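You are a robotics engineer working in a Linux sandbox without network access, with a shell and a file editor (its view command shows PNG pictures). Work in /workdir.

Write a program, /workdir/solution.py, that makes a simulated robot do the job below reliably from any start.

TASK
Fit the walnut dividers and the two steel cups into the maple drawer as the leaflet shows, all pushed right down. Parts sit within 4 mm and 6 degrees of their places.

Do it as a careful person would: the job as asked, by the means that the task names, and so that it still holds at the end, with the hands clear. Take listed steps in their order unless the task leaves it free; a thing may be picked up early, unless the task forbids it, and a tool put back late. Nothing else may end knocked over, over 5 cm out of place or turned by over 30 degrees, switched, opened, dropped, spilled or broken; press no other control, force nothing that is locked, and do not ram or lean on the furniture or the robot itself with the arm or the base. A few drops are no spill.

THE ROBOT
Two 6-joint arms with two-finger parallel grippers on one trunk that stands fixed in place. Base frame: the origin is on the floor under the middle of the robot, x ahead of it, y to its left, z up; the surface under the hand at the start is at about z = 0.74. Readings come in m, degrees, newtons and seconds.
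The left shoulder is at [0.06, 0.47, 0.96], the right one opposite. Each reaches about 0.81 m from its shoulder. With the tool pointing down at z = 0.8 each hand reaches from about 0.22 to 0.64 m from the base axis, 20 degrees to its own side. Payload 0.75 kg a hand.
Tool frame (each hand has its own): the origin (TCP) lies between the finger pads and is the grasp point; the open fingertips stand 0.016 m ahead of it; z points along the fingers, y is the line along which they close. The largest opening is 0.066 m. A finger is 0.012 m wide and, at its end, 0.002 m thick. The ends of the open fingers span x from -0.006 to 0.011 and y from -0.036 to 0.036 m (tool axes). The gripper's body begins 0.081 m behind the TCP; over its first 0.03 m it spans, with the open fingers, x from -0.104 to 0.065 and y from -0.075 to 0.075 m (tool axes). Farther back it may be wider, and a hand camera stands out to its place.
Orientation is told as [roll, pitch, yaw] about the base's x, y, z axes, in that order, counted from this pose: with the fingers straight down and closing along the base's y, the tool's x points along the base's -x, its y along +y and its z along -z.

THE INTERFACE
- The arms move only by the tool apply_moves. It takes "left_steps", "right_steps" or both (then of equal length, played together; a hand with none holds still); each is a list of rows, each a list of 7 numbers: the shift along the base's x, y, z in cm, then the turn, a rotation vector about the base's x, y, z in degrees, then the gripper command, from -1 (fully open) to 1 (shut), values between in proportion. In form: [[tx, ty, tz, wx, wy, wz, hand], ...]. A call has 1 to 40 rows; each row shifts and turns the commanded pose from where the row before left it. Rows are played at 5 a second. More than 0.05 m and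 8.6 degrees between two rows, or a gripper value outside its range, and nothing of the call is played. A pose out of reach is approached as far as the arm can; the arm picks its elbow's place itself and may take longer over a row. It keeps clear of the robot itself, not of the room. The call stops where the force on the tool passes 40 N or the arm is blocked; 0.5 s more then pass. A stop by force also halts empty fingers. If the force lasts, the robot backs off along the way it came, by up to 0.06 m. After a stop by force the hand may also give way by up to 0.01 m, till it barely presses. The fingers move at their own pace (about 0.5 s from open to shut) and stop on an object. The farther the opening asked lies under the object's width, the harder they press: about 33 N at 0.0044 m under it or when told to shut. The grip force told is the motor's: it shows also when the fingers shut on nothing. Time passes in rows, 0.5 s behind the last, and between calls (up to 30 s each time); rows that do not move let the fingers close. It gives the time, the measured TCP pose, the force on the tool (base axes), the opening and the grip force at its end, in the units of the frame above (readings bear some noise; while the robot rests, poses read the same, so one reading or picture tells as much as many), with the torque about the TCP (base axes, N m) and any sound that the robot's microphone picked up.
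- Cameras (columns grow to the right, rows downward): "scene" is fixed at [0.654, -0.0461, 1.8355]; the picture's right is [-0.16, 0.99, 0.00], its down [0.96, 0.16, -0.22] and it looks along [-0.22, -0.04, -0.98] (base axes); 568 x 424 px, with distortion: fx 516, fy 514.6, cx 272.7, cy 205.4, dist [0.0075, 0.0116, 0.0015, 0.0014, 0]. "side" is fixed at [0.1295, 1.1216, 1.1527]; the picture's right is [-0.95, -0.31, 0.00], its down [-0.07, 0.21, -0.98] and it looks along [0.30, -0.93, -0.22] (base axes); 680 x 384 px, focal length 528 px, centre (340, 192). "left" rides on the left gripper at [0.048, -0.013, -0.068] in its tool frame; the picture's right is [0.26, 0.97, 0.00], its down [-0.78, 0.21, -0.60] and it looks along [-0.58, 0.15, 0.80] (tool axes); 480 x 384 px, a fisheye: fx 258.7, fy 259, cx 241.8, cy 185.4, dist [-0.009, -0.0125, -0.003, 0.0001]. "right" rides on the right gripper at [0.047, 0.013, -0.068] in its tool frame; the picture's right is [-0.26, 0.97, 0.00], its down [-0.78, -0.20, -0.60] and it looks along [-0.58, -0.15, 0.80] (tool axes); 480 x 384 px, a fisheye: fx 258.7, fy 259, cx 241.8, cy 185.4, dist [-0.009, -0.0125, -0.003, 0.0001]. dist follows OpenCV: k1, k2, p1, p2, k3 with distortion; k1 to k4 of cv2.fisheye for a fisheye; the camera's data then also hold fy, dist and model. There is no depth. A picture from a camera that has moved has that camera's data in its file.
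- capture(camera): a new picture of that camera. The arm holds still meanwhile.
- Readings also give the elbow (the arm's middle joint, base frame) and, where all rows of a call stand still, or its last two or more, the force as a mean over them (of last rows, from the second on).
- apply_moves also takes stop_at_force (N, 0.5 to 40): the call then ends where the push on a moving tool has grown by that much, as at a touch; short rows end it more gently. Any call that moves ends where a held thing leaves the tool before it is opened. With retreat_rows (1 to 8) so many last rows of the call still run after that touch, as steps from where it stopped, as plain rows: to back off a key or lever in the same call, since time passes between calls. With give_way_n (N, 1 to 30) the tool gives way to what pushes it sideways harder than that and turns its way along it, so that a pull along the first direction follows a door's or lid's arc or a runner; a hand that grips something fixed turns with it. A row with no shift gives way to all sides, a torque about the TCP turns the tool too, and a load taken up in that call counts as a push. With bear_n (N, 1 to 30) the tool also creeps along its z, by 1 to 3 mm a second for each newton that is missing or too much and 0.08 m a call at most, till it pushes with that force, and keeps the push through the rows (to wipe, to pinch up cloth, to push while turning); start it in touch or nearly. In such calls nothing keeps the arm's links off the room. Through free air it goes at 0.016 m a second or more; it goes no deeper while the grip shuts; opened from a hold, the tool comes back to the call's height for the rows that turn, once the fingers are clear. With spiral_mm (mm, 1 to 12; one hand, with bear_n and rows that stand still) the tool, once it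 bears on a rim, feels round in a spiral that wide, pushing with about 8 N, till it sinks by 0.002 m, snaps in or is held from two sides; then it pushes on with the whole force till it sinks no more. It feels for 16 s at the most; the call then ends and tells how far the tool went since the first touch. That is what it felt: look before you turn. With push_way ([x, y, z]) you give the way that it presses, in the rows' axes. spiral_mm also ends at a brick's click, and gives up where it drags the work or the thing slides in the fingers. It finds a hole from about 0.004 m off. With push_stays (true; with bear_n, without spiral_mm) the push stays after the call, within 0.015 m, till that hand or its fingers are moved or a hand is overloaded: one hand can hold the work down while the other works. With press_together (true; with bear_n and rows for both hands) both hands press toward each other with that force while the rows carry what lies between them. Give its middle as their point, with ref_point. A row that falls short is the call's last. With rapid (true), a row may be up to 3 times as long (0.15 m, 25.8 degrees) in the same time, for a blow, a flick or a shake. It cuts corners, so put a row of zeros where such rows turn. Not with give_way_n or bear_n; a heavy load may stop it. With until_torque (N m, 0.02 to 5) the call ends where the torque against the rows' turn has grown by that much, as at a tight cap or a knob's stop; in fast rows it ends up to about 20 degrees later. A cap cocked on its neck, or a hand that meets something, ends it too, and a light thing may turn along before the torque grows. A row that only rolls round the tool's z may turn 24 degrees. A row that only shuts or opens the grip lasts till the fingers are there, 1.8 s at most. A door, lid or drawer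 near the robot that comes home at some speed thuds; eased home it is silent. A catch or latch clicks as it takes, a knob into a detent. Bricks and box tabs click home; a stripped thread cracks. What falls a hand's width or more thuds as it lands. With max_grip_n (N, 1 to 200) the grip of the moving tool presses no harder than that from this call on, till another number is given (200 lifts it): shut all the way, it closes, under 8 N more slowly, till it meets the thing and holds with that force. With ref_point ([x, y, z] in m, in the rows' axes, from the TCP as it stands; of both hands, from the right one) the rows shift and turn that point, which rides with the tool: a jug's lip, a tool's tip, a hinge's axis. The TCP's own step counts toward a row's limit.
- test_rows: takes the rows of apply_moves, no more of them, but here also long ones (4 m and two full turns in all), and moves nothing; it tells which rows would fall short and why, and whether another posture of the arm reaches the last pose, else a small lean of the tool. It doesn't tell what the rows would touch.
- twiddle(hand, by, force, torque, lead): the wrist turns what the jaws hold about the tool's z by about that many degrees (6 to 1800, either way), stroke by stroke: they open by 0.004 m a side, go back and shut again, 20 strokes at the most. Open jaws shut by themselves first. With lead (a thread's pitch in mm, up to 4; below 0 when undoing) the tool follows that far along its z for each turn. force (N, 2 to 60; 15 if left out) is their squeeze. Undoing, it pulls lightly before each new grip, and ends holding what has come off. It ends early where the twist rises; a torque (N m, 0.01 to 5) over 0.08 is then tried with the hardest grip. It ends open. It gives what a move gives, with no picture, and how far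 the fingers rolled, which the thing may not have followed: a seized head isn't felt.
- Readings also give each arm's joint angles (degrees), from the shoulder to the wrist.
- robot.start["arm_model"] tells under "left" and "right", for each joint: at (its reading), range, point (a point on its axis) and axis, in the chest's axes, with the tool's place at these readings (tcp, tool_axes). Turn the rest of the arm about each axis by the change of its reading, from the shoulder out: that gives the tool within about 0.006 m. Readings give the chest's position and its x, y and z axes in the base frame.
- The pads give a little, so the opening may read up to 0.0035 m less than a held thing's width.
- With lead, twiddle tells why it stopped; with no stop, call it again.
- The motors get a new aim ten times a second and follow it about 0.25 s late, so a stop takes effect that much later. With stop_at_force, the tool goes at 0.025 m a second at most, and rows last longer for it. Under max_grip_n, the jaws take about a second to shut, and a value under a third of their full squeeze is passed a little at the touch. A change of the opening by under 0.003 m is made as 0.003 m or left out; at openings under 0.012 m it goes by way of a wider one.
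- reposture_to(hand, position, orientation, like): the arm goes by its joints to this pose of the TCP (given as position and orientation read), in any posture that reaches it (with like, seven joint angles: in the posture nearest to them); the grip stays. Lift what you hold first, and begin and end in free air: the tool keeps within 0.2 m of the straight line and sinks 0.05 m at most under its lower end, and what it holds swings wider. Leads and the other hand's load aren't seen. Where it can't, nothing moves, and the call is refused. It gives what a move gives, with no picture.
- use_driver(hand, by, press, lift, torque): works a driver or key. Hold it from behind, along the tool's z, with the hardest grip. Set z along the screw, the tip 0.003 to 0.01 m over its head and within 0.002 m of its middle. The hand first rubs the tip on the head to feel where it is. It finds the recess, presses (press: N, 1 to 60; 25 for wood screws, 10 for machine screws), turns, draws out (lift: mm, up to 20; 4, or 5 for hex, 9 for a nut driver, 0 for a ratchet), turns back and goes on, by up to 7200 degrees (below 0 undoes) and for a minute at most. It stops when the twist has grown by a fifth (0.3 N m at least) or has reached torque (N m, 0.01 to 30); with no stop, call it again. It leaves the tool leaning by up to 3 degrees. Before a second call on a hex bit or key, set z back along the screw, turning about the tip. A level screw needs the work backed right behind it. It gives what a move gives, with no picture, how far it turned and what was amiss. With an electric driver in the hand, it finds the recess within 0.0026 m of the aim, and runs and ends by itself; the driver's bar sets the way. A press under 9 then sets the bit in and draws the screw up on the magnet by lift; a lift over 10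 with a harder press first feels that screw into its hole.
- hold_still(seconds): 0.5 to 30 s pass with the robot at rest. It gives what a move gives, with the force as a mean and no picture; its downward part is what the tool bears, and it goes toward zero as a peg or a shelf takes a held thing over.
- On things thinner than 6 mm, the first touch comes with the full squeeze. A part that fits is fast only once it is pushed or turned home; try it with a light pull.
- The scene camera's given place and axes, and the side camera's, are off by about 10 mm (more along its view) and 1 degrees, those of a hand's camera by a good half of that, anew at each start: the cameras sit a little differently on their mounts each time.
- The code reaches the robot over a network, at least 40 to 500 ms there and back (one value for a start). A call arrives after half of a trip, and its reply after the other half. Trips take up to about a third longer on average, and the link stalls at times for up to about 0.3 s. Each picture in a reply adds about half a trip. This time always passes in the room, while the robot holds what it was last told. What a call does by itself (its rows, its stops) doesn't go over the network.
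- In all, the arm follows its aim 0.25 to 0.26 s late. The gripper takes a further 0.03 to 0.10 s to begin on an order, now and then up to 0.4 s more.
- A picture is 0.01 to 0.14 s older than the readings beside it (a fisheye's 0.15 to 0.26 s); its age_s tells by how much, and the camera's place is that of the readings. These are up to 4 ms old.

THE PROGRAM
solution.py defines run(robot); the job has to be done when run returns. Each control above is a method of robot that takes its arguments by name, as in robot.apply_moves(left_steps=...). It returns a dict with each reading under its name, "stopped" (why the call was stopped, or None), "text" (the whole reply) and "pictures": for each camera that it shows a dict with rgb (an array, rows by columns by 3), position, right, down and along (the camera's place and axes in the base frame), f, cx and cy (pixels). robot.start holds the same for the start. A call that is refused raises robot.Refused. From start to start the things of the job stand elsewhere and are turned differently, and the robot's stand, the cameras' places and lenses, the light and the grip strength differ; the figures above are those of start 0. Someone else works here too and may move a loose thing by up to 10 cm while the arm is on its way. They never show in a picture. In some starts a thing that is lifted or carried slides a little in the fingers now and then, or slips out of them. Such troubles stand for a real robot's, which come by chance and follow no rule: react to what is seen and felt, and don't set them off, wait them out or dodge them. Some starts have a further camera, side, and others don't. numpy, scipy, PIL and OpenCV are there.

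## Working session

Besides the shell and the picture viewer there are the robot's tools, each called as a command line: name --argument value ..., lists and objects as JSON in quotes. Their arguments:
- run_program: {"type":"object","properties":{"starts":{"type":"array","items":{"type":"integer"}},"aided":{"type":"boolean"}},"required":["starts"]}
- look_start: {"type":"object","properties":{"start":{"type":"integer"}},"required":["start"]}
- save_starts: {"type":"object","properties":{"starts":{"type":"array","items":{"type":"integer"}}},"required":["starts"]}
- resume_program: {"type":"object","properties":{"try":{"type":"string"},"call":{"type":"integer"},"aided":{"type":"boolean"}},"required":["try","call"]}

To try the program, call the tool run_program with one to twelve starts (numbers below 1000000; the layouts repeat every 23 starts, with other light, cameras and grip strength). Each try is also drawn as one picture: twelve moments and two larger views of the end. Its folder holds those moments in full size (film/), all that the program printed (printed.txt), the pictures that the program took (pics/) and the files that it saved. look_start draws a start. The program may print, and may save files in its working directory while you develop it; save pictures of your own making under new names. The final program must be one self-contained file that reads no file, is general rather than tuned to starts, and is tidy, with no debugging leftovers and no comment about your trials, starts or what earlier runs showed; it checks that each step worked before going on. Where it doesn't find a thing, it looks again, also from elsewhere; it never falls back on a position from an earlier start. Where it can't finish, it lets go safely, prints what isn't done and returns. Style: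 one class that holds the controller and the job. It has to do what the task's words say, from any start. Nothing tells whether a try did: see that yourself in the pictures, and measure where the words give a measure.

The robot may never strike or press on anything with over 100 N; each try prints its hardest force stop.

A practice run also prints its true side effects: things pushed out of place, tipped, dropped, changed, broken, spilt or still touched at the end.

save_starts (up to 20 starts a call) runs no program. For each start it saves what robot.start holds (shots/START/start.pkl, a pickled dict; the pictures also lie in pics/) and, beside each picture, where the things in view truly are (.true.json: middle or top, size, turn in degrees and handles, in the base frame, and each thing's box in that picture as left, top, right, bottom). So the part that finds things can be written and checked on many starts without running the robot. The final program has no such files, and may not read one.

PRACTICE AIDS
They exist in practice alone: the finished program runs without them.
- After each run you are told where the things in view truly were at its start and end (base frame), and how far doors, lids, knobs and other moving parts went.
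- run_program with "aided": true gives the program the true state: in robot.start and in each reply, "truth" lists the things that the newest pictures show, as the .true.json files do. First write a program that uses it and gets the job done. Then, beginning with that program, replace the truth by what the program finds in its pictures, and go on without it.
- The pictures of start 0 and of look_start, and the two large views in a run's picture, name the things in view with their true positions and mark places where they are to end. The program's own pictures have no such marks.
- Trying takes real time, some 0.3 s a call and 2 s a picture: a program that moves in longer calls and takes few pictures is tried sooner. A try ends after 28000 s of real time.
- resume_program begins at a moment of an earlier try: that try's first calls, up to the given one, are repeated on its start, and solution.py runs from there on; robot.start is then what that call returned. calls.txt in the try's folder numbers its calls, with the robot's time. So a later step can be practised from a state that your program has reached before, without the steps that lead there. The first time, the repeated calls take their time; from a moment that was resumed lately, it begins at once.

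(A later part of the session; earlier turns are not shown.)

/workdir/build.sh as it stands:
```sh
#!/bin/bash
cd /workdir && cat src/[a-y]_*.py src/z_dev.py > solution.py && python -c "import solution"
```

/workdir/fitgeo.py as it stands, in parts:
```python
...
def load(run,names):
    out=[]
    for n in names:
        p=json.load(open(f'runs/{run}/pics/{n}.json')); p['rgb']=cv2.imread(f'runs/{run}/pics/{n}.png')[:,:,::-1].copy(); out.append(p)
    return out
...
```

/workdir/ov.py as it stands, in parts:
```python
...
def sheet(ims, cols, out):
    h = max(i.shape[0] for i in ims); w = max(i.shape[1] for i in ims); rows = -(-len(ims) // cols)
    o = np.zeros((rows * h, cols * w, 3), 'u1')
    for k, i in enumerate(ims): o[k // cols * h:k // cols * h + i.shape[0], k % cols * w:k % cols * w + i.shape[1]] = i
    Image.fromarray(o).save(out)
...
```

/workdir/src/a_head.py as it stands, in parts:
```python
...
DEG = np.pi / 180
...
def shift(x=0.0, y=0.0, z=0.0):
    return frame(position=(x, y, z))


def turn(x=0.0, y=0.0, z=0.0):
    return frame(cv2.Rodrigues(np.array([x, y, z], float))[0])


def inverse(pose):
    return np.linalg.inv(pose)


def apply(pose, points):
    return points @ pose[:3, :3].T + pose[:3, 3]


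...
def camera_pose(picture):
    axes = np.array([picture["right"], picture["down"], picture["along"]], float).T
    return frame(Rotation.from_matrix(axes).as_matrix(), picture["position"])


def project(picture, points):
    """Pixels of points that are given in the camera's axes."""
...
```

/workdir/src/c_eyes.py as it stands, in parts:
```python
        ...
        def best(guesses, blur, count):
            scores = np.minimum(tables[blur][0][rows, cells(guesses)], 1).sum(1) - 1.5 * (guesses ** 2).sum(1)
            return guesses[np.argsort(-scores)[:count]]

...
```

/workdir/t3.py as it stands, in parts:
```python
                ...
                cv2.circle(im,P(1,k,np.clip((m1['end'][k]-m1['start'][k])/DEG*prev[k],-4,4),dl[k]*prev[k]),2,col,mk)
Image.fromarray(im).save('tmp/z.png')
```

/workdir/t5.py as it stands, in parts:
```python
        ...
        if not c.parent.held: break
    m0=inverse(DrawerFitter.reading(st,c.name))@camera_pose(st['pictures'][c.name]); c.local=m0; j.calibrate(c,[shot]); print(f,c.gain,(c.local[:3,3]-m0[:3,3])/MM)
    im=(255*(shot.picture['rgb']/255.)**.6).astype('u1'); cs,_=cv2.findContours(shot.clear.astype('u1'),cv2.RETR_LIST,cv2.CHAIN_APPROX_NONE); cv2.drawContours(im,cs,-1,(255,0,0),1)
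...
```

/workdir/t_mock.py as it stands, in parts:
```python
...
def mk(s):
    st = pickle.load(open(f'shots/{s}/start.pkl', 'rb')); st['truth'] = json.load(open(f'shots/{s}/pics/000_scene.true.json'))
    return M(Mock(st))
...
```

```bash
cd /workdir; sed -i 's/FRICTION = np.array(.*/FRICTION = np.array([0.08, 0.78, 0.3, 0.1, 0.17, 0.2]) * DEG/' src/a_head.py; ./build.sh; cat > t7.py <<'EOF'
from ov import *
ims=[]
for s in range(23):
    st=pickle.load(open(f'shots/{s}/start.pkl','rb')); L=None
    for f in glob.glob(f'shots/{s}/pics/*.true.json'):
        th=json.load(open(f)); th=th['things'] if isinstance(th,dict) else th
        for t in th:
            if 'leaflet' in t['name']: L=t
    if L is None: L=dict(centre=[.70,0,.873],yaw=-90)
    pose=shift(*L['centre'])@turn(z=(L['yaw']+90)*DEG)@turn(y=35*DEG)
    yy,zz=np.meshgrid(np.linspace(.0,-.26,200),np.linspace(.0,-.19,146)); P=apply(pose,np.stack([0*yy-.004,yy,zz],-1)); best=None
    for name,p in st['pictures'].items():
        if name=='side': continue
        c=apply(inverse(camera_pose(p)),P); px=project(p,c).astype('f4'); im=cv2.remap(p['rgb'],px,None,cv2.INTER_CUBIC)
        g=im.mean(2); ok=(g>.55*np.percentile(g,95)).mean()*(np.percentile(g,95)>60); res=np.linalg.norm(px[70,101]-px[70,100])*np.linalg.norm(px[71,100]-px[70,100])
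        sc=(im[40:120,100:190].mean(2)>50).mean()**4*res
        if best is None or sc>best[0]: best=(sc,im,name)
    im=cv2.resize((255*np.clip(best[1]/np.percentile(best[1],98),0,1)).astype('u1'),None,fx=1.6,fy=1.6,interpolation=cv2.INTER_CUBIC); cv2.putText(im,f'{s} {best[2]}',(3,14),0,.5,(255,0,0),2); ims.append(im)
sheet(ims,6,'tmp/z.png')
EOF
python t7.py
```

```text
(no output)
```

View /workdir/tmp/z.png

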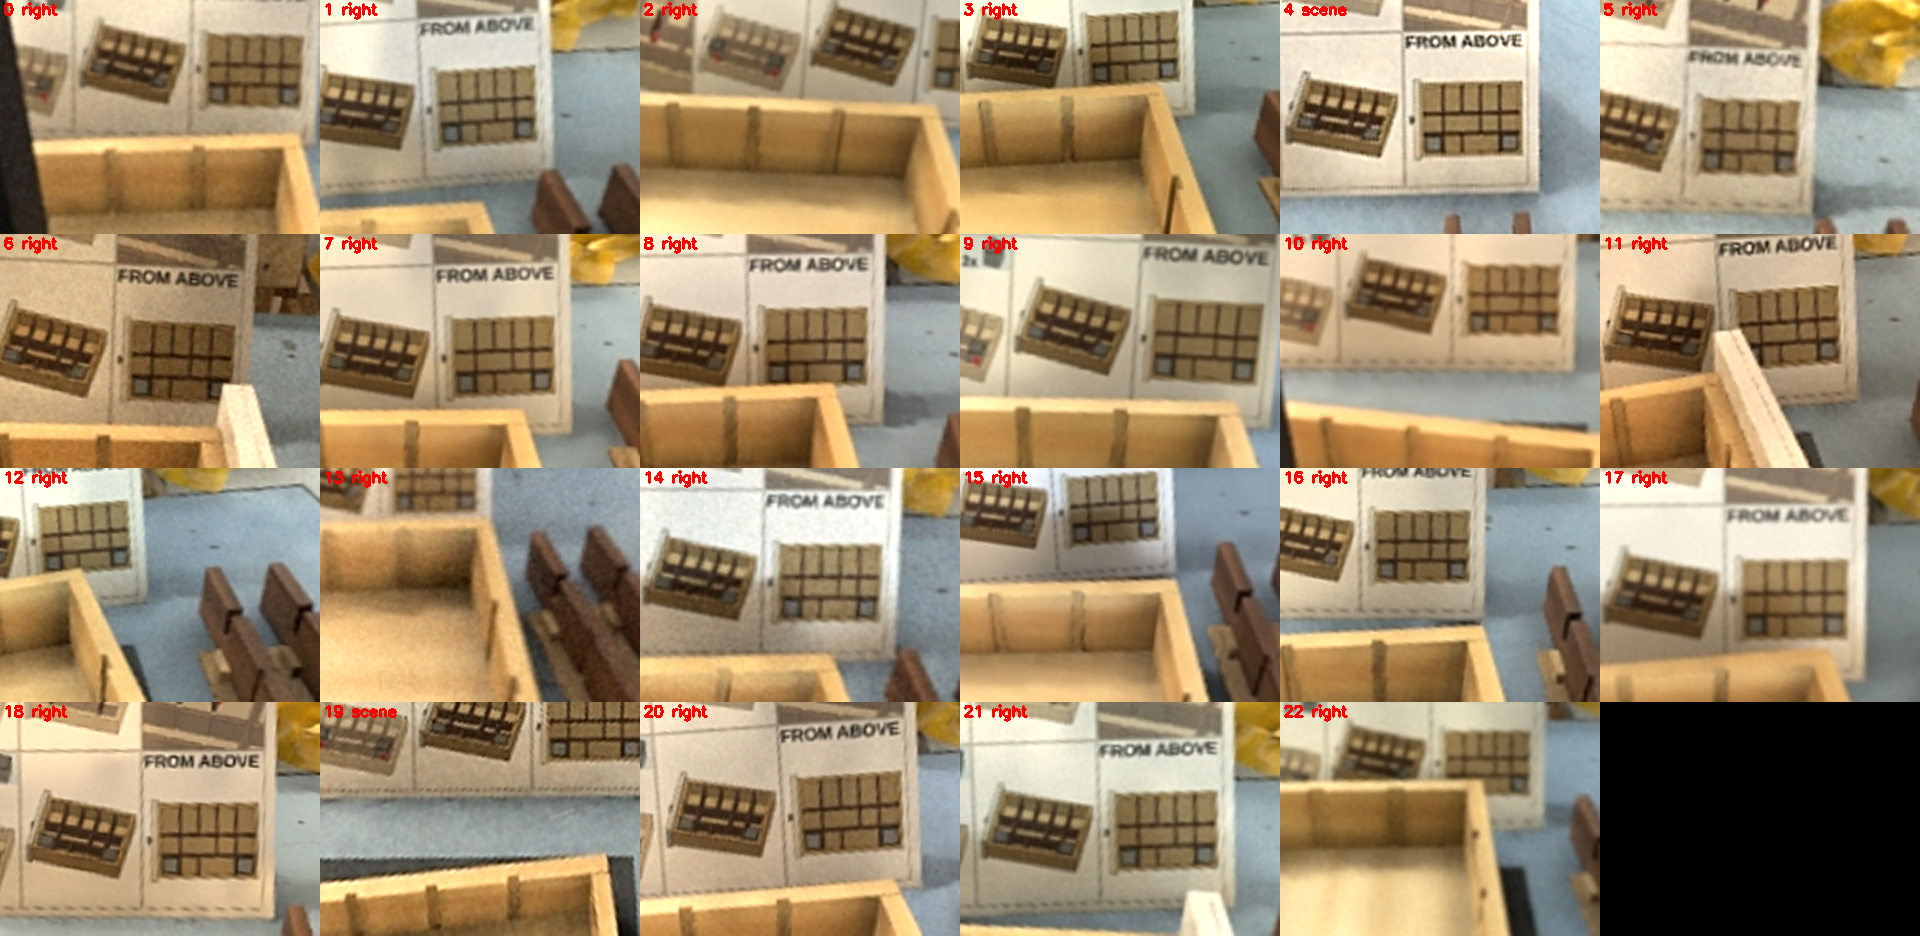

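```bash
cd /workdir && ls && wc -l src/* && cat src/a_head.py
```

```text
anA.py
anA2.py
build.sh
core.py
dev.py
expA.py
expB.py
fit2.py
fit3.py
fitgeo.py
kin.py
lib0.py
mont.py
ov.py
pics
runs
shots
solution.py
src
start0
t1.py
t2.py
t3.py
t4.py
t5.py
t6.py
t7.py
t_mock.py
t_plan.py
t_rack.py
t_track.py
tmp
vis.py
zoom.py
  230 src/a_head.py
   90 src/b_model.py
  259 src/c_eyes.py
  131 src/d_move.py
   92 src/e_plan.py
  124 src/f_job.py
   63 src/z_dev.py
  989 total
"""Fits the walnut dividers and the steel cups into the maple drawer, in the leaflet's order."""
from itertools import product
from types import SimpleNamespace as Record

import cv2
import numpy as np
from scipy.linalg import block_diag
from scipy.ndimage import gaussian_filter1d
from scipy.spatial.transform import Rotation

MM = 1e-3
DEG = np.pi / 180
TABLE = 0.74
AIR, MAPLE, WALNUT, PAINT, STEEL, MIRROR = range(6)

# The drawer in mm: u runs from its front to its back, v across it, both from the middle of its inside.
HALF_U, HALF_V, WALL, RIM, FLOOR, GROOVE = 151.5, 111.5, 13.7, 74.5, 10.0, 4.0
LONG_V, CROSS_U, SHORT_U = (-49.4, 18.8), 91.6, 30.0
PART_SIZES = {"long": (308, 12, 50), "cross": (228, 7, 50), "medium": (92, 7, 50),
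              "short": (61, 7, 50), "cup": (54, 54, 72)}
WEIGHTS = {"long": 1.2, "cross": 0.5, "medium": 0.2, "short": 0.15, "cup": 1.0}
# The leaflet's steps: kind, u, v, turn in degrees, and the heights over its seat at which the part meets an edge.
PLACES = [("long", 0, LONG_V[0], 0, [64.5]), ("long", 0, LONG_V[1], 0, [64.5]),
          ("cross", CROSS_U, 0, 90, [64.5, 50, 24]), ("cross", -CROSS_U, 0, 90, [64.5, 50, 24]),
          ("medium", SHORT_U, 68.6, 90, [64.5, 50]), ("medium", -SHORT_U, 68.6, 90, [64.5, 50]),
          ("short", SHORT_U, -15.3, 90, [50]), ("short", -SHORT_U, -83.9, 90, [64.5, 50]),
          ("cup", 123.3, -83.4, 0, [64.5, 50]), ("cup", -123.3, -83.4, 0, [64.5, 50])]
# The rests: half length and half width, and the dividers that stand on each.
RESTS = {"long rest": ((105, 100), [("long", 0, 79.7), ("long", 0, 26.8), ("cross", 0, -26.0), ("cross", 0, -78.8)]),
         "short rest": ((110, 45), [("medium", 55, 27.5), ("medium", 55, -27.5), ("short", -70, 27.5), ("short", -70, -27.5)])}

JOINT_AXES = np.eye(3)[[2, 1, 1, 2, 1, 2]]
JOINT_RANGE = np.array([[-100, -60, 22, -120, 15, -168], [100, 76, 155, 120, 120, 168]]) * DEG
FRICTION = np.array([0.08, 0.78, 0.3, 0.1, 0.17, 0.2]) * DEG
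FULL_GAP = 66 * MM


def frame(rotation=np.eye(3), position=(0, 0, 0)):
    pose = np.eye(4)
    pose[:3, :3], pose[:3, 3] = rotation, position
    return pose


def shift(x=0.0, y=0.0, z=0.0):
    return frame(position=(x, y, z))


def turn(x=0.0, y=0.0, z=0.0):
    return frame(cv2.Rodrigues(np.array([x, y, z], float))[0])


def inverse(pose):
    return np.linalg.inv(pose)


def apply(pose, points):
    return points @ pose[:3, :3].T + pose[:3, 3]


def motion(twist, pivot=np.zeros(3)):
    """The rigid motion that turns about pivot by twist[3:] and shifts it by twist[:3]."""
    return shift(*(pivot + twist[:3])) @ turn(*twist[3:]) @ shift(*-pivot)


def twist_between(start, end):
    """Shift and rotation vector, in base axes, from one pose to another."""
    return np.r_[end[:3, 3] - start[:3, 3], Rotation.from_matrix(end[:3, :3] @ start[:3, :3].T).as_rotvec()]


def carry(pose, pivot):
    """Maps a twist in the axes of pose, about its origin, to base axes about pivot."""
    matrix = np.kron(np.eye(2), pose[:3, :3])
    matrix[:3, 3:] = np.cross(pose[:3, :3].T, pivot - pose[:3, 3]).T
    return matrix


def ramp(value, low, high):
    return np.clip((value - low) / (high - low), 0, 1)


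def camera_pose(picture):
    axes = np.array([picture["right"], picture["down"], picture["along"]], float).T
    return frame(Rotation.from_matrix(axes).as_matrix(), picture["position"])


def project(picture, points):
    """Pixels of points that are given in the camera's axes."""
    x, y, z = np.moveaxis(points, -1, 0)
    k = picture.get("dist", np.zeros(5))
    if picture.get("model") == "fisheye":
        radius = np.hypot(x, y) + 1e-12
        angle = np.minimum(np.arctan2(radius, z), 1.5)
        gain = angle * np.polyval([*k[3::-1], 1], angle ** 2) / radius
        a, b = x * gain, y * gain
    else:
        x, y = x / np.maximum(z, MM), y / np.maximum(z, MM)
        square = np.minimum(x * x + y * y, 2)
        gain = np.polyval([k[4], k[1], k[0], 1], square)
        a = x * gain + 2 * k[2] * x * y + k[3] * (square + 2 * x * x)
        b = y * gain + k[2] * (square + 2 * y * y) + 2 * k[3] * x * y
    return np.stack([picture["f"] * a + picture["cx"],
                     picture.get("fy", picture["f"]) * b + picture["cy"]], -1)


def bulk(blocks):
    """A shape that is only avoided, from boxes (x0, x1, y0, y1, z0, z1 in mm)."""
    return Record(boxes=np.array(blocks, float).reshape(-1, 3, 2).transpose(0, 2, 1) * MM)


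def solid(blocks, cuts=()):
    """A shape that is also looked for: blocks minus cuts, with points along its outer edges."""
    boxes = np.array([*blocks, *cuts], float) * MM
    grid = [np.unique(boxes[:, 2 * a:2 * a + 2]) for a in range(3)]
    filled = np.zeros([len(g) + 1 for g in grid], bool)
    for i, box in enumerate(boxes):
        cells = [slice(*np.searchsorted(grid[a], box[2 * a:2 * a + 2]) + 1) for a in range(3)]
        filled[tuple(cells)] = i < len(blocks)
    points, ways, labels, ranks = [], [], [], []
    for a in range(3):
        b, c = (a + 1) % 3, (a + 2) % 3
        cell = filled.transpose(a, b, c)
        code = cell[:, :-1, :-1] + 2 * cell[:, 1:, :-1] + 4 * cell[:, :-1, 1:] + 8 * cell[:, 1:, 1:]
        for j, k in np.ndindex(code.shape[1:]):
            changes = np.flatnonzero(np.diff(code[:, j, k]))
            for first, last in zip(changes, changes[1:]):
                if code[first + 1, j, k] in (1, 2, 4, 8):
                    count = max(1, round((grid[a][last] - grid[a][first]) / (1.5 * MM)))
                    line = np.zeros((count, 3))
                    line[:, a] = np.linspace(grid[a][first], grid[a][last], 2 * count + 1)[1::2]
                    line[:, b], line[:, c] = grid[b][j], grid[c][k]
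                    points.append(line)
                    ways.append(np.tile(np.eye(3)[a], (count, 1)))
                    labels.append(np.full(count, len(labels)))
                    ranks.append(np.arange(count) - count // 2)
    cover, left = [], filled.copy()
    while left.any():
        low = np.argwhere(left)[0]
        high = low + 1
        for a in (2, 0, 1):
            while filled[tuple(map(slice, low, high + np.eye(3, dtype=int)[a]))].all():
                high[a] += 1
        left[tuple(map(slice, low, high))] = False
        cover.append([[grid[a][corner[a] - 1] for a in range(3)] for corner in (low, high)])
    return Record(boxes=np.array(cover), points=np.vstack(points), ways=np.vstack(ways),
                  labels=np.concatenate(labels), ranks=np.concatenate(ranks))


def block(x, y, z):
    return (-x / 2, x / 2, -y / 2, y / 2, -z / 2, z / 2)


def make_shapes():
    u, v = HALF_U + WALL, HALF_V + WALL
    cuts = {
        "drawer": [(-HALF_U, HALF_U, -HALF_V, HALF_V, FLOOR, RIM),
                   *[(-HALF_U - GROOVE, HALF_U + GROOVE, at - 6.7, at + 6.7, FLOOR, RIM) for at in LONG_V],
                   *[(at - 4.3, at + 4.3, -HALF_V - GROOVE, HALF_V + GROOVE, FLOOR, RIM)
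                     for at in (-CROSS_U, -SHORT_U, SHORT_U, CROSS_U)]],
        "long": [*[(at - 4.2, at + 4.2, -6, 6, -0.5, 25) for at in (-CROSS_U, CROSS_U)],
                 *[(at - 4.2, at + 4.2, y, y + 3, -25, 25) for at in (-SHORT_U, SHORT_U) for y in (-6, 3)]],
        "cross": [(at - 6.9, at + 6.9, -3.5, 3.5, -25, 1) for at in LONG_V],
        "cup": [(-25.8, 25.8, -25.8, 25.8, -34.8, 36)]}
    shapes = {kind: solid([block(*size)], cuts.get(kind, ())) for kind, size in PART_SIZES.items()}
    shapes["drawer"] = solid([(-u, u, -v, v, 0, RIM), (-u - 18.8, -u, -137, 137, 0, 100)], cuts["drawer"])
    shapes["leaflet"] = bulk([(-97 + 18.5 * i, 97, -210, 210, 0, 26.5 * (i + 1)) for i in range(10)])
    shapes["table"] = bulk([(-500, 1500, -1200, 1200, -100, 0), (-500, 150, -1200, 1200, 0, 130)])
    shapes["forearm"] = bulk([(-35, 35, -40, 40, -40, 300)])
    shapes.update({kind: bulk([(-x, x, -y, y, 0, 19)]) for kind, ((x, y), _) in RESTS.items()})
    return shapes


def hand_shape(gap, fingers=True):
    """The gripper with its cameras, in tool axes."""
    slices = [(-4, 8, 3, 11, 16), (-6, 10, 5, 6, 11), (-9, 11, 8, -1, 6), (-12, 12, 11, -9, -1),
              (-16, 14, 15, -18, -9), (-20, 17, 20, -30, -18), (-25, 22, 25, -42, -30), (-27, 31, 28, -81, -42)]
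    half = gap / 2 / MM
    blades = [(x0, x1, *sorted([side * half, side * (half + y)]), z0, z1)
              for x0, x1, y, z0, z1 in slices for side in (-1, 1)]
    return bulk(blades * fingers + [(-27, 27, -75, 75, -108, -81), (40, 66, -27, 27, -92, -62),
                                    (-110, -30, -22, 22, -148, -97), (-35, 35, -35, 35, -225, -108)])


def distance(shape, poses, other, other_pose):
    """A lower bound on the gap between shape, at each of poses, and another shape."""
    relative = inverse(other_pose) @ np.reshape(poses, (-1, 4, 4))
    own = relative[:, :3, :3].transpose(0, 2, 1)
    crossed = np.cross(own[:, :, None], np.eye(3)).reshape(-1, 9, 3) + [1e-9, 0, 0]
    axes = np.concatenate([own, np.broadcast_to(np.eye(3), own.shape),
                           crossed / np.linalg.norm(crossed, axis=2, keepdims=True)], 1)
    turned = axes @ relative[:, :3, :3]
    middles = turned @ shape.boxes.mean(1).T + axes @ relative[:, :3, 3:]
    halves = np.abs(turned) @ np.diff(shape.boxes, axis=1)[:, 0].T / 2
    gaps = np.full(len(relative), np.inf)
    for low, high in other.boxes:
        apart = np.abs(middles - (axes @ (low + high) / 2)[..., None]) - halves - (np.abs(axes) @ (high - low) / 2)[..., None]
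        gaps = np.minimum(gaps, apart.max(1).min(1))
    return gaps


def forward(arm, angles):
    """The tool's pose, how it moves with each joint, and the forearm's pose."""
    pose, joints = shift(*arm.shoulder), []
    for axis, angle, link in zip(JOINT_AXES, angles, arm.links):
        pose = pose @ turn(*axis * angle)
        joints.append(pose)
        pose = pose @ shift(z=link)
    axes = np.array([joint[:3, :3] @ axis for joint, axis in zip(joints, JOINT_AXES)])
    levers = pose[:3, 3] - np.array(joints)[:, :3, 3]
    return pose, np.c_[np.cross(axes, levers), axes].T, joints[2]


def backward(arm, poses):
    """Joint angles for tool poses; the elbow is straight for those out of reach."""
    upper, fore, hand = arm.links[[1, 2, 4]]
    x, y, z = np.moveaxis(poses[..., :3, 3] - hand * poses[..., :3, 2] - arm.shoulder, -1, 0)
    waist = np.arctan2(y, x)
    elbow = np.arccos(np.clip((x * x + y * y + z * z - upper ** 2 - fore ** 2) / (2 * upper * fore), -1, 1))
    lift = np.arctan2(np.hypot(x, y), z) - np.arctan2(fore * np.sin(elbow), upper + fore * np.cos(elbow))
    forearm = Rotation.from_euler("ZY", np.stack([waist, lift + elbow], -1).reshape(-1, 2)).as_matrix()
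    wrist = forearm.reshape(*waist.shape, 3, 3).swapaxes(-1, -2) @ poses[..., :3, :3]
    return np.stack([waist, lift, elbow, np.arctan2(wrist[..., 1, 2], wrist[..., 0, 2]),
                     np.arccos(np.clip(wrist[..., 2, 2], -1, 1)), np.arctan2(wrist[..., 2, 1], -wrist[..., 2, 0])], -1)


def strain(arm, poses):
    """A cost that grows as poses near the arm's limits, and is infinite beyond them."""
    angles = backward(arm, poses)
    spare = np.minimum(angles - JOINT_RANGE[0], JOINT_RANGE[1] - angles).min(-1) / DEG
    return np.where(spare > 0, 2 * ramp(spare, 18, 0) ** 2, np.inf)
```

```bash
cd /workdir && cat src/b_model.py src/c_eyes.py
```

```text
class DrawerFitter:
    """Keeps one estimate of the arms, cameras and things, corrects it by every picture, and does the job."""

    def __init__(self, robot):
        self.robot = robot
        self.shapes = make_shapes()
        self.nodes, self.doubt = [], np.zeros((0, 0))
        self.arms = [self.add_arm(name, side) for name, side in (("left", 1), ("right", -1))]
        self.scene = self.add("camera", None, camera_pose(robot.start["pictures"]["scene"]), 8, 0.8,
                              name="scene", gain=None)
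        self.add("table", None, shift(z=TABLE), 0, 0)
        self.drawer, self.parts = None, []
        self.places = [Record(kind=kind, part=None, mouth=gates[0] * MM, gates=np.array(gates) * MM,
                              local=shift(u * MM, v * MM, (FLOOR + PART_SIZES[kind][2] / 2) * MM) @ turn(z=yaw * DEG))
                       for kind, u, v, yaw, gates in PLACES]

    # The estimate: a tree of poses with one covariance, six numbers for each node.

    def add(self, kind, parent, local, shifts, turns, **more):
        first = len(self.doubt)
        node = Record(slot=slice(first, first + 6), kind=kind, shape=self.shapes.get(kind), **more)
        self.nodes.append(node)
        self.doubt = block_diag(self.doubt, np.zeros((6, 6)))
        self.settle(node, parent, local, shifts, turns)
        return node

    def add_arm(self, name, side):
        start = self.robot.start
        model = start["arm_model"][name]
        shoulder, elbow, wrist, tool = *np.array(model["point"])[[1, 3, 5]], np.array(model["tcp"])
        upper, fore, hand = np.linalg.norm([elbow - shoulder, wrist - elbow, tool - wrist], axis=1)
        arm = Record(shoulder=shoulder + start["chest position"], links=np.array([0, upper, fore, 0, hand, 0]))
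        reading = self.reading(start, name)
        angles = backward(arm, reading)
        arm = self.add("hand", None, reading, 0, 0, name=name, side=side, **vars(arm), angles=angles, aim=angles,
                       errors=np.zeros(6), bias=np.zeros(6), slack=np.zeros(6), gap=start[name + "_finger_gap"], grip=-1.0, held=None)
        self.doubt[arm.slot, arm.slot] += np.diag(np.array([1.5, 1.5, 2, 2, 2, 2]) * DEG) ** 2
        mount = inverse(reading) @ camera_pose(start["pictures"][name])
        arm.camera = self.add("camera", arm, mount, 0.5, 0, name=name, gain=None)
        swing = np.linalg.inv(carry(mount, np.zeros(3)))[:, 3:] * 0.6 * DEG
        self.doubt[arm.camera.slot, arm.camera.slot] += swing @ swing.T
        return arm

    @staticmethod
    def reading(reply, name):
        rotation = Rotation.from_euler("xyz", reply[name + "_orientation"], degrees=True).as_matrix()
        return frame(rotation @ np.diag([-1.0, 1, -1]), reply[name + "_position"])

    def settle(self, node, parent, local, shifts, turns):
        """Starts a node's estimate afresh, with deviations in mm and degrees along its own axes."""
        node.parent, node.local = parent, local
        self.doubt[node.slot], self.doubt[:, node.slot] = 0, 0
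        self.unsettle(node, shifts, turns)
        self.refresh()

    def unsettle(self, node, shifts, turns):
        self.doubt[node.slot, node.slot] += np.diag(np.r_[np.ones(3) * shifts * MM, np.ones(3) * turns * DEG] ** 2 + 1e-14)

    def refresh(self):
        for node in self.nodes:
            if node.kind == "hand":
                node.local, node.levers, node.forearm = forward(node, node.angles + node.errors)
                node.shape = hand_shape(node.gap)
        for node in self.nodes:
            node.pose, parent = node.local, node.parent
            while parent:
                node.pose, parent = parent.local @ node.pose, parent.parent

    def levers(self, node, pivot):
        """How a node moves about pivot with each number of the estimate."""
        matrix = np.zeros((6, len(self.doubt)))
        while node:
            matrix[:, node.slot] = (carry(shift(*node.pose[:3, 3]), pivot) @ node.levers if node.kind == "hand"
                                    else carry(node.pose, pivot))
            node = node.parent
        return matrix

    def nudge(self, step):
        for node in self.nodes:
            if node.kind == "hand":
                node.errors = node.errors + step[node.slot]
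            else:
                node.local = node.local @ motion(step[node.slot])
        self.refresh()

    def family(self, node):
        """The visible things that move as one with a node."""
        return [node] * (node.kind not in RESTS) + [part for part in self.parts if part.parent is node]

    # Seeing: the things' modelled edges are fitted to the edges in a picture.

    def shoot(self, camera, picture=None):
        """Takes a picture and scales its colours so that lit maple has a green of 1."""
        picture = picture or self.robot.capture(camera=camera.name)["pictures"][camera.name]
        image = cv2.GaussianBlur(picture["rgb"].astype(np.float32), (0, 0), 0.7)
        colours = image[::3, ::3].reshape(-1, 3)
        red, yellow = -np.diff(np.log(colours + 3)).T
        maple = (red > 0.06) & (red < 0.32) & (yellow > 0.25) & (yellow < 0.52) & (colours[:, 1] > 70)
        if camera.gain is None or maple.mean() > 0.15:
            camera.gain = np.full(3, 140.0)
            if maple.sum() > 200:
                green = np.percentile(colours[maple, 1], 85)
                maple &= colours[:, 1] > 0.75 * green
                camera.gain = green * np.exp([np.median(red[maple]) - 0.18, 0, 0.38 - np.median(yellow[maple])])
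        if camera.parent:
            clear = self.finger_mask(picture, camera.local, camera.parent.gap)
            self.doubt[camera.parent.slot, camera.parent.slot] += np.eye(6) * (0.03 * DEG) ** 2
        else:
            clear = np.pad(np.ones(np.subtract(image.shape[:2], 8), bool), 4)
        return Record(camera=camera, picture=picture, clear=clear, gap=camera.parent and camera.parent.gap,
                      image=image / camera.gain.astype(np.float32))

    @staticmethod
    def finger_mask(picture, mount, gap):
        """Which pixels of a hand camera are free of its fingers and of the lens's rim."""
        clear = np.zeros(picture["rgb"].shape[:2], np.uint8)
        cv2.circle(clear, (round(picture["cx"]), round(picture["cy"])), round(1.02 * picture["f"]), 1, -1)
        blade = [(6.5, 1.1, 16), (6.5, 0, 16), (-2.4, 0, 14.4), (17, 23, -36), (17, 6, -36), (-26, 6, -45), (-26, 23, -45)]
        knuckle = [(18 + 11 * np.cos(a), y, -50 + 11 * np.sin(a)) for a in np.arange(12) * np.pi / 6 for y in (6, 26)]
        root = [(x, y, z) for x in (-27, 14) for y in (6, 25) for z in (-45, -85)]
        for hull in map(np.array, (blade, knuckle, root)):
            dense = (hull[:, None, None] + (hull - hull[:, None])[:, :, None] * np.linspace(0, 1, 5)[:, None]).reshape(-1, 3)
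            for side in (-1, 1):
                pixels = project(picture, apply(inverse(mount), (dense * MM + [0, gap / 2, 0]) * [1, side, 1]))
                cv2.fillConvexPoly(clear, cv2.convexHull(np.round(pixels).astype(np.int32)), 0)
        return cv2.erode(clear, np.ones((9, 9), np.uint8), borderValue=0) > 0

    def calibrate(self, camera, shots):
        """Shifts a hand camera's estimate until the fingers' modelled outlines lie on those in its pictures."""
        lines = np.array([[[8.18, 4.81, 11.88], [13.93, 15.75, -15.21]], [[-4.34, 0.69, 9.61], [-15.13, 3.58, -21.25]]]) * MM
        for reach, deviation in ((40, 5 * MM), (8, 1.5 * MM), (4, 0.5 * MM)):
            offsets, back, slopes, strengths = np.arange(-reach - 4, reach + 4.01, 0.5), inverse(camera.local), [], []
            for shot, side in product(shots, (1, -1)):
                ends = (lines + [0, shot.gap / 2, 0]) * [1, side, 1]
                way = np.repeat(ends[:, 1] - ends[:, 0], 16, 0)
                points = np.repeat(ends[:, 0], 16, 0) + way * np.tile(np.linspace(0, 1, 16), 2)[:, None]
                pixels, ahead, inside, *moved = (project(shot.picture, apply(back, each)) for each in (
                    points, points + 0.01 * way, ends.mean((0, 1)), *(points - 1e-5 * np.eye(3)[:, None])))
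                normal = (ahead - pixels)[:, ::-1] * [-1, 1]
                normal *= (np.sign((normal * (pixels - inside)).sum(1)) / np.linalg.norm(normal, axis=1))[:, None]
                slopes.append(((np.array(moved) - pixels) * normal).sum(2).T / 1e-5)
                colours = cv2.remap(shot.image, (pixels[:, None] + offsets[:, None] * normal[:, None]).astype(np.float32), None,
                                    cv2.INTER_LINEAR, borderMode=cv2.BORDER_REPLICATE)
                change = np.linalg.norm(np.gradient(colours, axis=1), axis=2)
                peak = (change > np.roll(change, 1, 1)) & (change >= np.roll(change, -1, 1)) & (np.abs(offsets) <= reach)
                dark = self.materials(colours)[AIR]
                strengths.append(peak * ramp(change, 0.01, 0.05) * np.roll(dark, 6, 1) * (1 - np.roll(dark, -6, 1)))
            camera.local = shift(*deviation * self.search(np.vstack(slopes) * deviation, offsets, np.vstack(strengths))) @ camera.local
        self.refresh()
        for shot in shots:
            shot.clear = self.finger_mask(shot.picture, camera.local, shot.gap)

    @staticmethod
    def materials(colours):
        """How well colours suit each material; the first entry is for the dark robot."""
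        logs = np.log(colours + 0.025)
        light, red, yellow = logs[..., 1], logs[..., 0] - logs[..., 1], logs[..., 1] - logs[..., 2]
        hue = red - 0.6 * yellow
        maple = ramp(yellow, 0.14, 0.27) * ramp(hue, 0.12, 0.03) * ramp(light, -1.9, -1.3)
        walnut = ramp(red, 0.15, 0.26) * ramp(hue, -0.07, 0.02) * ramp(light, -0.2, -0.55)
        paint = ramp(yellow, 0.36, 0.24) * ramp(light, -1.1, -0.7) * ramp(red, -0.09, -0.03)
        steel = ramp(yellow, 0.42, 0.28) * ramp(red, 0.3, 0.2)
        dark = ramp(light, -0.7, -1.0) * ramp(red + yellow, 0.5, 0.35)
        return np.stack([dark, maple, walnut, paint, steel])

    @staticmethod
    def finish(thing, hit, upward):
        """Material and rough brightness of points on a thing."""
        x, y, z = np.abs(hit.T) / MM
        if thing.kind == "drawer":
            paint = hit[:, 0] / MM < 0.01 - HALF_U - WALL
            beyond = np.maximum(x - HALF_U, y - HALF_V)
            groove = (z < RIM - 0.01) & (beyond > 0.01) & (beyond < WALL / 2)
            shade = np.where(groove, 0.4, np.where(upward, np.where(z > 20, 1.0, 0.8), 0.62))
            return np.where(paint, PAINT, MAPLE), np.where(paint, np.where(upward, 1.4, 0.9), shade)
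        if thing.kind == "cup":
            return STEEL, np.where(upward & (z > 30), 1.2, 0.4)
        if thing.kind == "hand":
            return AIR, 0
        groove = (y < 5.9) & (x < 150) & (thing.kind == "long")
        return WALNUT, np.where(upward & (z > 24), 0.38, np.where(groove, 0.15, 0.21))

    def surfaces(self, camera, targets):
        """For rays from a camera through targets: distance, material, shade and face number of the first hit."""
        nearest = np.full(len(targets), np.inf)
        material, shade, face = np.zeros(len(targets), int), np.zeros(len(targets)), np.zeros(len(targets))
        things = [self.drawer, *self.parts, *[arm for arm in self.arms if arm is not camera.parent]]
        for number, thing in enumerate(filter(None, things)):
            back = inverse(thing.pose)
            start = apply(back, camera.pose[:3, 3])
            way = apply(back, targets) - start
            slope = 1 / np.where(np.abs(way) < 1e-12, 1e-12, way).T[:, :, None]
            low, high = (thing.shape.boxes - start).transpose(1, 2, 0)[:, :, None]
            enter = np.minimum(low * slope, high * slope)
            near = enter.max(0)
            near[(near > np.maximum(low * slope, high * slope).min(0)) | (near < 0)] = np.inf
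            box = near.argmin(1)
            rays = np.flatnonzero(near[np.arange(len(box)), box] < nearest)
            nearest[rays] = near[rays, box[rays]]
            axis = enter[:, rays, box[rays]].argmax(0)
            hit = start + way[rays] * nearest[rays, None]
            face[rays] = 10 * number + 3 * axis + 1.5 + hit[np.arange(len(rays)), axis]
            material[rays], shade[rays] = self.finish(thing, hit, np.abs(thing.pose[2, axis]) > 0.7)
            grazing = np.abs(way[rays, axis]) < 0.17 * np.linalg.norm(way[rays], axis=1)
            material[rays[grazing & (material[rays] == WALNUT)]] = MIRROR
        return nearest, material, shade, face

    def outline(self, shot, bodies, spacing):
        """The edge points of bodies that the camera should see, and what should lie on either side of them."""
        points = np.vstack([apply(body.pose, body.shape.points) for body in bodies])
        ways = np.vstack([body.shape.ways @ body.pose[:3, :3].T for body in bodies])
        labels = np.concatenate([body.shape.labels + 1000 * i for i, body in enumerate(bodies)])
        ranks = np.concatenate([body.shape.ranks for body in bodies])
        back, origin = inverse(shot.camera.pose), shot.camera.pose[:3, 3]
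        pixels = project(shot.picture, apply(back, points))
        tangent = project(shot.picture, apply(back, points + 1.5 * MM * ways)) - pixels
        step = np.linalg.norm(tangent, axis=1) + 1e-9
        column, row = np.clip(np.round(pixels), 0, np.array(shot.clear.shape[::-1]) - 1).astype(int).T
        keep = shot.clear[row, column] & (step > 0.25) & (ranks % np.clip(np.round(spacing / step), 1, 50) == 0)
        keep[keep] = self.surfaces(shot.camera, points[keep])[0] > 0.998
        points, labels, pixels, tangent = points[keep], labels[keep], pixels[keep], tangent[keep] / step[keep, None]
        normal = tangent[:, ::-1] * [-1, 1]
        slope = np.stack([((project(shot.picture, apply(back, points + 1e-5 * e)) - pixels) * normal).sum(1)
                          for e in np.eye(3)], 1) / 1e-5
        probes = points + np.array([-2.6, -0.3, 0.3, 2.6])[:, None, None] * slope / (slope ** 2).sum(1)[:, None]
        _, material, shade, face = (v.reshape(4, -1) for v in self.surfaces(shot.camera, probes.reshape(-1, 3)))
        same = np.abs(np.diff(face, axis=0)) < 1e-5
        real = ((material[0] != material[3]) | (np.abs(shade[0] - shade[3]) > 0.05)) & ~same[1]
        real &= (material != MIRROR).all(0)
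        sweep, moves = np.c_[slope, np.cross(points - origin, slope)], np.zeros((len(points), len(self.doubt)))
        for i, body in enumerate(bodies):
            moves[labels // 1000 == i] = sweep[labels // 1000 == i] @ (self.levers(body, origin) - self.levers(shot.camera, origin))
        edges = dict(pixels=pixels, tangent=tangent, normal=normal, labels=labels, alone=same[0] & same[2],
                     scale=np.linalg.norm(slope, axis=1), moves=moves, material=material[::3].T, shade=shade[::3].T)
        return Record(**{name: values[real] for name, values in edges.items()})

    def candidates(self, shot, edges, reach):
        """Offsets across each edge point, the strength of fitting picture edges there, and whether the point is hidden."""
        offsets = np.arange(-reach - 3, reach + 3.01, 0.5)
        places = (edges.pixels[:, None, None] + offsets[:, None, None] * edges.normal[:, None, None]
                  + np.arange(-2, 3)[:, None] * edges.tangent[:, None, None]).astype(np.float32)
        places = places.reshape(len(places), -1, 2)
        colours = cv2.remap(shot.image, places, None, cv2.INTER_LINEAR, borderMode=cv2.BORDER_REPLICATE)
        colours = colours.reshape(len(places), len(offsets), 5, 3).mean(2)
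        clear = cv2.remap(shot.clear.astype(np.uint8), places[:, 2::5], None, cv2.INTER_NEAREST)
        level = gaussian_filter1d(colours.mean(2), 5, axis=1) + 0.12
        change = np.gradient(colours, 0.5, axis=1)
        bright = change.mean(2)
        tint = np.linalg.norm(change - bright[..., None] * colours / (colours.mean(2, keepdims=True) + 0.02), axis=2)
        sign = np.sign(edges.shade[:, 1] - edges.shade[:, 0])[:, None]
        unknown = np.isin(edges.material, (AIR, STEEL))
        mixed = edges.material[:, :1] != edges.material[:, 1:]
        response = np.hypot(np.where(unknown.any(1)[:, None], bright, np.maximum(sign * bright, 0)), mixed * tint)
        suits, rows, fitting = self.materials(colours), np.arange(len(places)), 1
        for side, roll in ((0, 5), (1, -5)):
            own, other = edges.material[:, side], edges.material[:, 1 - side]
            suit = np.where((own == AIR)[:, None], 1 - 0.7 * suits[other, rows] * (other != STEEL)[:, None], suits[own, rows])
            fitting = fitting * np.roll(0.1 + 0.9 * suit, roll, 1)
        before, after = np.roll(response, 1, 1), np.roll(response, -1, 1)
        peak = (response > before) & (response >= after) & (np.abs(offsets) <= reach) & (clear > 0)
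        peak &= response > 0.6 * np.maximum(np.roll(response, 4, 1), np.roll(response, -4, 1))
        contrast = (response / level / 0.03) ** 2
        exact = offsets + 0.25 * (before - after) / np.minimum(before - 2 * response + after, -1e-9)
        hidden = ((suits[0][:, len(offsets) // 2 + np.array([-5, 5])] > 0.5) & ~unknown).any(1)
        return offsets, peak * contrast / (1 + contrast) * fitting, np.where(peak, exact, 0), hidden

    @staticmethod
    def search(moves, offsets, strength):
        """The step, in standard deviations, that puts the most edge points on picture edges."""
        _, sizes, basis = np.linalg.svd(moves / np.sqrt(len(moves)), full_matrices=False)
        basis = basis[:np.clip((sizes > 0.4).sum(), 1, 7)]
        moves, size, rows = moves @ basis.T, len(basis), np.arange(len(moves))
        products = (moves[:, :, None] * moves[:, None]).reshape(len(moves), -1)
        tables = {}
        for blur in (5.0, 3.0, 1.8, 1.0):
            mass, pull = (gaussian_filter1d(values, 2 * blur, axis=1, mode="constant") * 5 * blur
                          for values in (strength, strength * offsets))
            tables[blur] = mass, pull / (mass + 1e-9)

        def cells(guesses):
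            return np.clip(np.round((guesses @ moves.T - offsets[0]) * 2), 0, len(offsets) - 1).astype(int)

        def best(guesses, blur, count):
            scores = np.minimum(tables[blur][0][rows, cells(guesses)], 1).sum(1) - 1.5 * (guesses ** 2).sum(1)
            return guesses[np.argsort(-scores)[:count]]

        def improve(guesses, blurs):
            for blur in blurs:
                index = cells(guesses)
                mass, pull = (table[rows, index] for table in tables[blur])
                weight = mass / (mass + 0.25) / (3 * blur) ** 2
                normal = (weight @ products).reshape(-1, size, size) + np.eye(size)
                guesses = np.linalg.solve(normal, ((weight * pull) @ moves)[..., None])[..., 0]
            return guesses

        random = np.random.default_rng(0)
        soft = np.linalg.cholesky(np.linalg.inv(moves.T @ moves / len(moves) / 16 + np.eye(size)))
        guesses = np.vstack([np.zeros(size), best(random.normal(size=(1500, size)), 3.0, 120)])
        guesses = np.vstack([improve(guesses[:40], (5.0, 5.0)), guesses])
        for _ in range(3):
            leaders = best(improve(guesses, (3.0, 3.0, 1.8, 1.8, 1.8, 1.0, 1.0)), 1.0, 12)
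            guesses = np.vstack([leaders, np.repeat(leaders, 9, 0) + random.normal(size=(108, size)) @ soft.T])
        return leaders[0] @ basis

    def fit(self, shot, bodies, least=0.55):
        """Corrects the estimate by the edges of bodies in a picture, if enough of them are there.

        Gives the share of their edges that was found for each body, or None where the fit is refused."""
        root, total = np.linalg.cholesky(self.doubt + 1e-14 * np.eye(len(self.doubt))), np.zeros(len(self.doubt))
        saved = [(node, dict(vars(node))) for node in self.nodes]
        unit, hit = np.eye(len(total)), None
        for stage in ("wide", "near", 2.5, 1.5, 1.5):
            edges = self.outline(shot, bodies, 7 if isinstance(stage, str) else 4.5)
            if len(edges.pixels) < 10:
                hit = None
                break
            moves = edges.moves @ root
            if isinstance(stage, str):
                scope = unit if stage == "wide" else np.linalg.cholesky(np.linalg.inv(unit + moves.T @ moves / len(moves) / 25))
                reach = int(np.clip(2.5 * np.percentile(np.linalg.norm(moves @ scope, axis=1), 80) + 2, 4, 45))
                step = scope @ self.search(moves @ scope, *self.candidates(shot, edges, reach)[:2])
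            else:
                _, strength, exact, hidden = self.candidates(shot, edges, 3)
                choice = (strength * np.exp(-0.5 * (exact / stage) ** 2)).argmax(1)
                found, offset = (values[np.arange(len(choice)), choice] for values in (strength, exact))
                _, edge, crowd = np.unique(edges.labels, return_inverse=True, return_counts=True)
                bevel = np.hypot(0.12, 0.15 * MM * edges.scale)
                trust = found ** 2 * np.where(edges.alone, 1, 0.15) / (0.45 ** 2 + crowd[edge] * bevel ** 2)
                step = np.zeros(len(total))
                for _ in range(4):
                    miss = offset - moves @ step
                    weighted = moves.T * trust / (1 + (miss / (0.35 + bevel) / stage) ** 2) ** 2
                    step = np.linalg.solve(weighted @ moves + unit, weighted @ offset - total)
                hit = (found > 0.25) & (np.abs(miss) < 0.8 + 1.5 * bevel)
            self.nudge(root @ step)
            total += step
        self.note(shot, bodies, locals())
        if hit is None or hit.sum() < max(least * (hit | ~hidden).sum(), 10):
            for node, state in saved:
                vars(node).update(state)
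            return None
        self.doubt = root @ np.linalg.solve(weighted @ moves + unit, root.T)
        counts = [np.bincount(edges.labels[chosen] // 1000, minlength=len(bodies)) for chosen in (hit, hit | ~hidden)]
        return np.where(counts[1] >= 10, counts[0] / np.maximum(counts[1], 1), np.nan)

    def note(self, shot, bodies, state):
        pass
```

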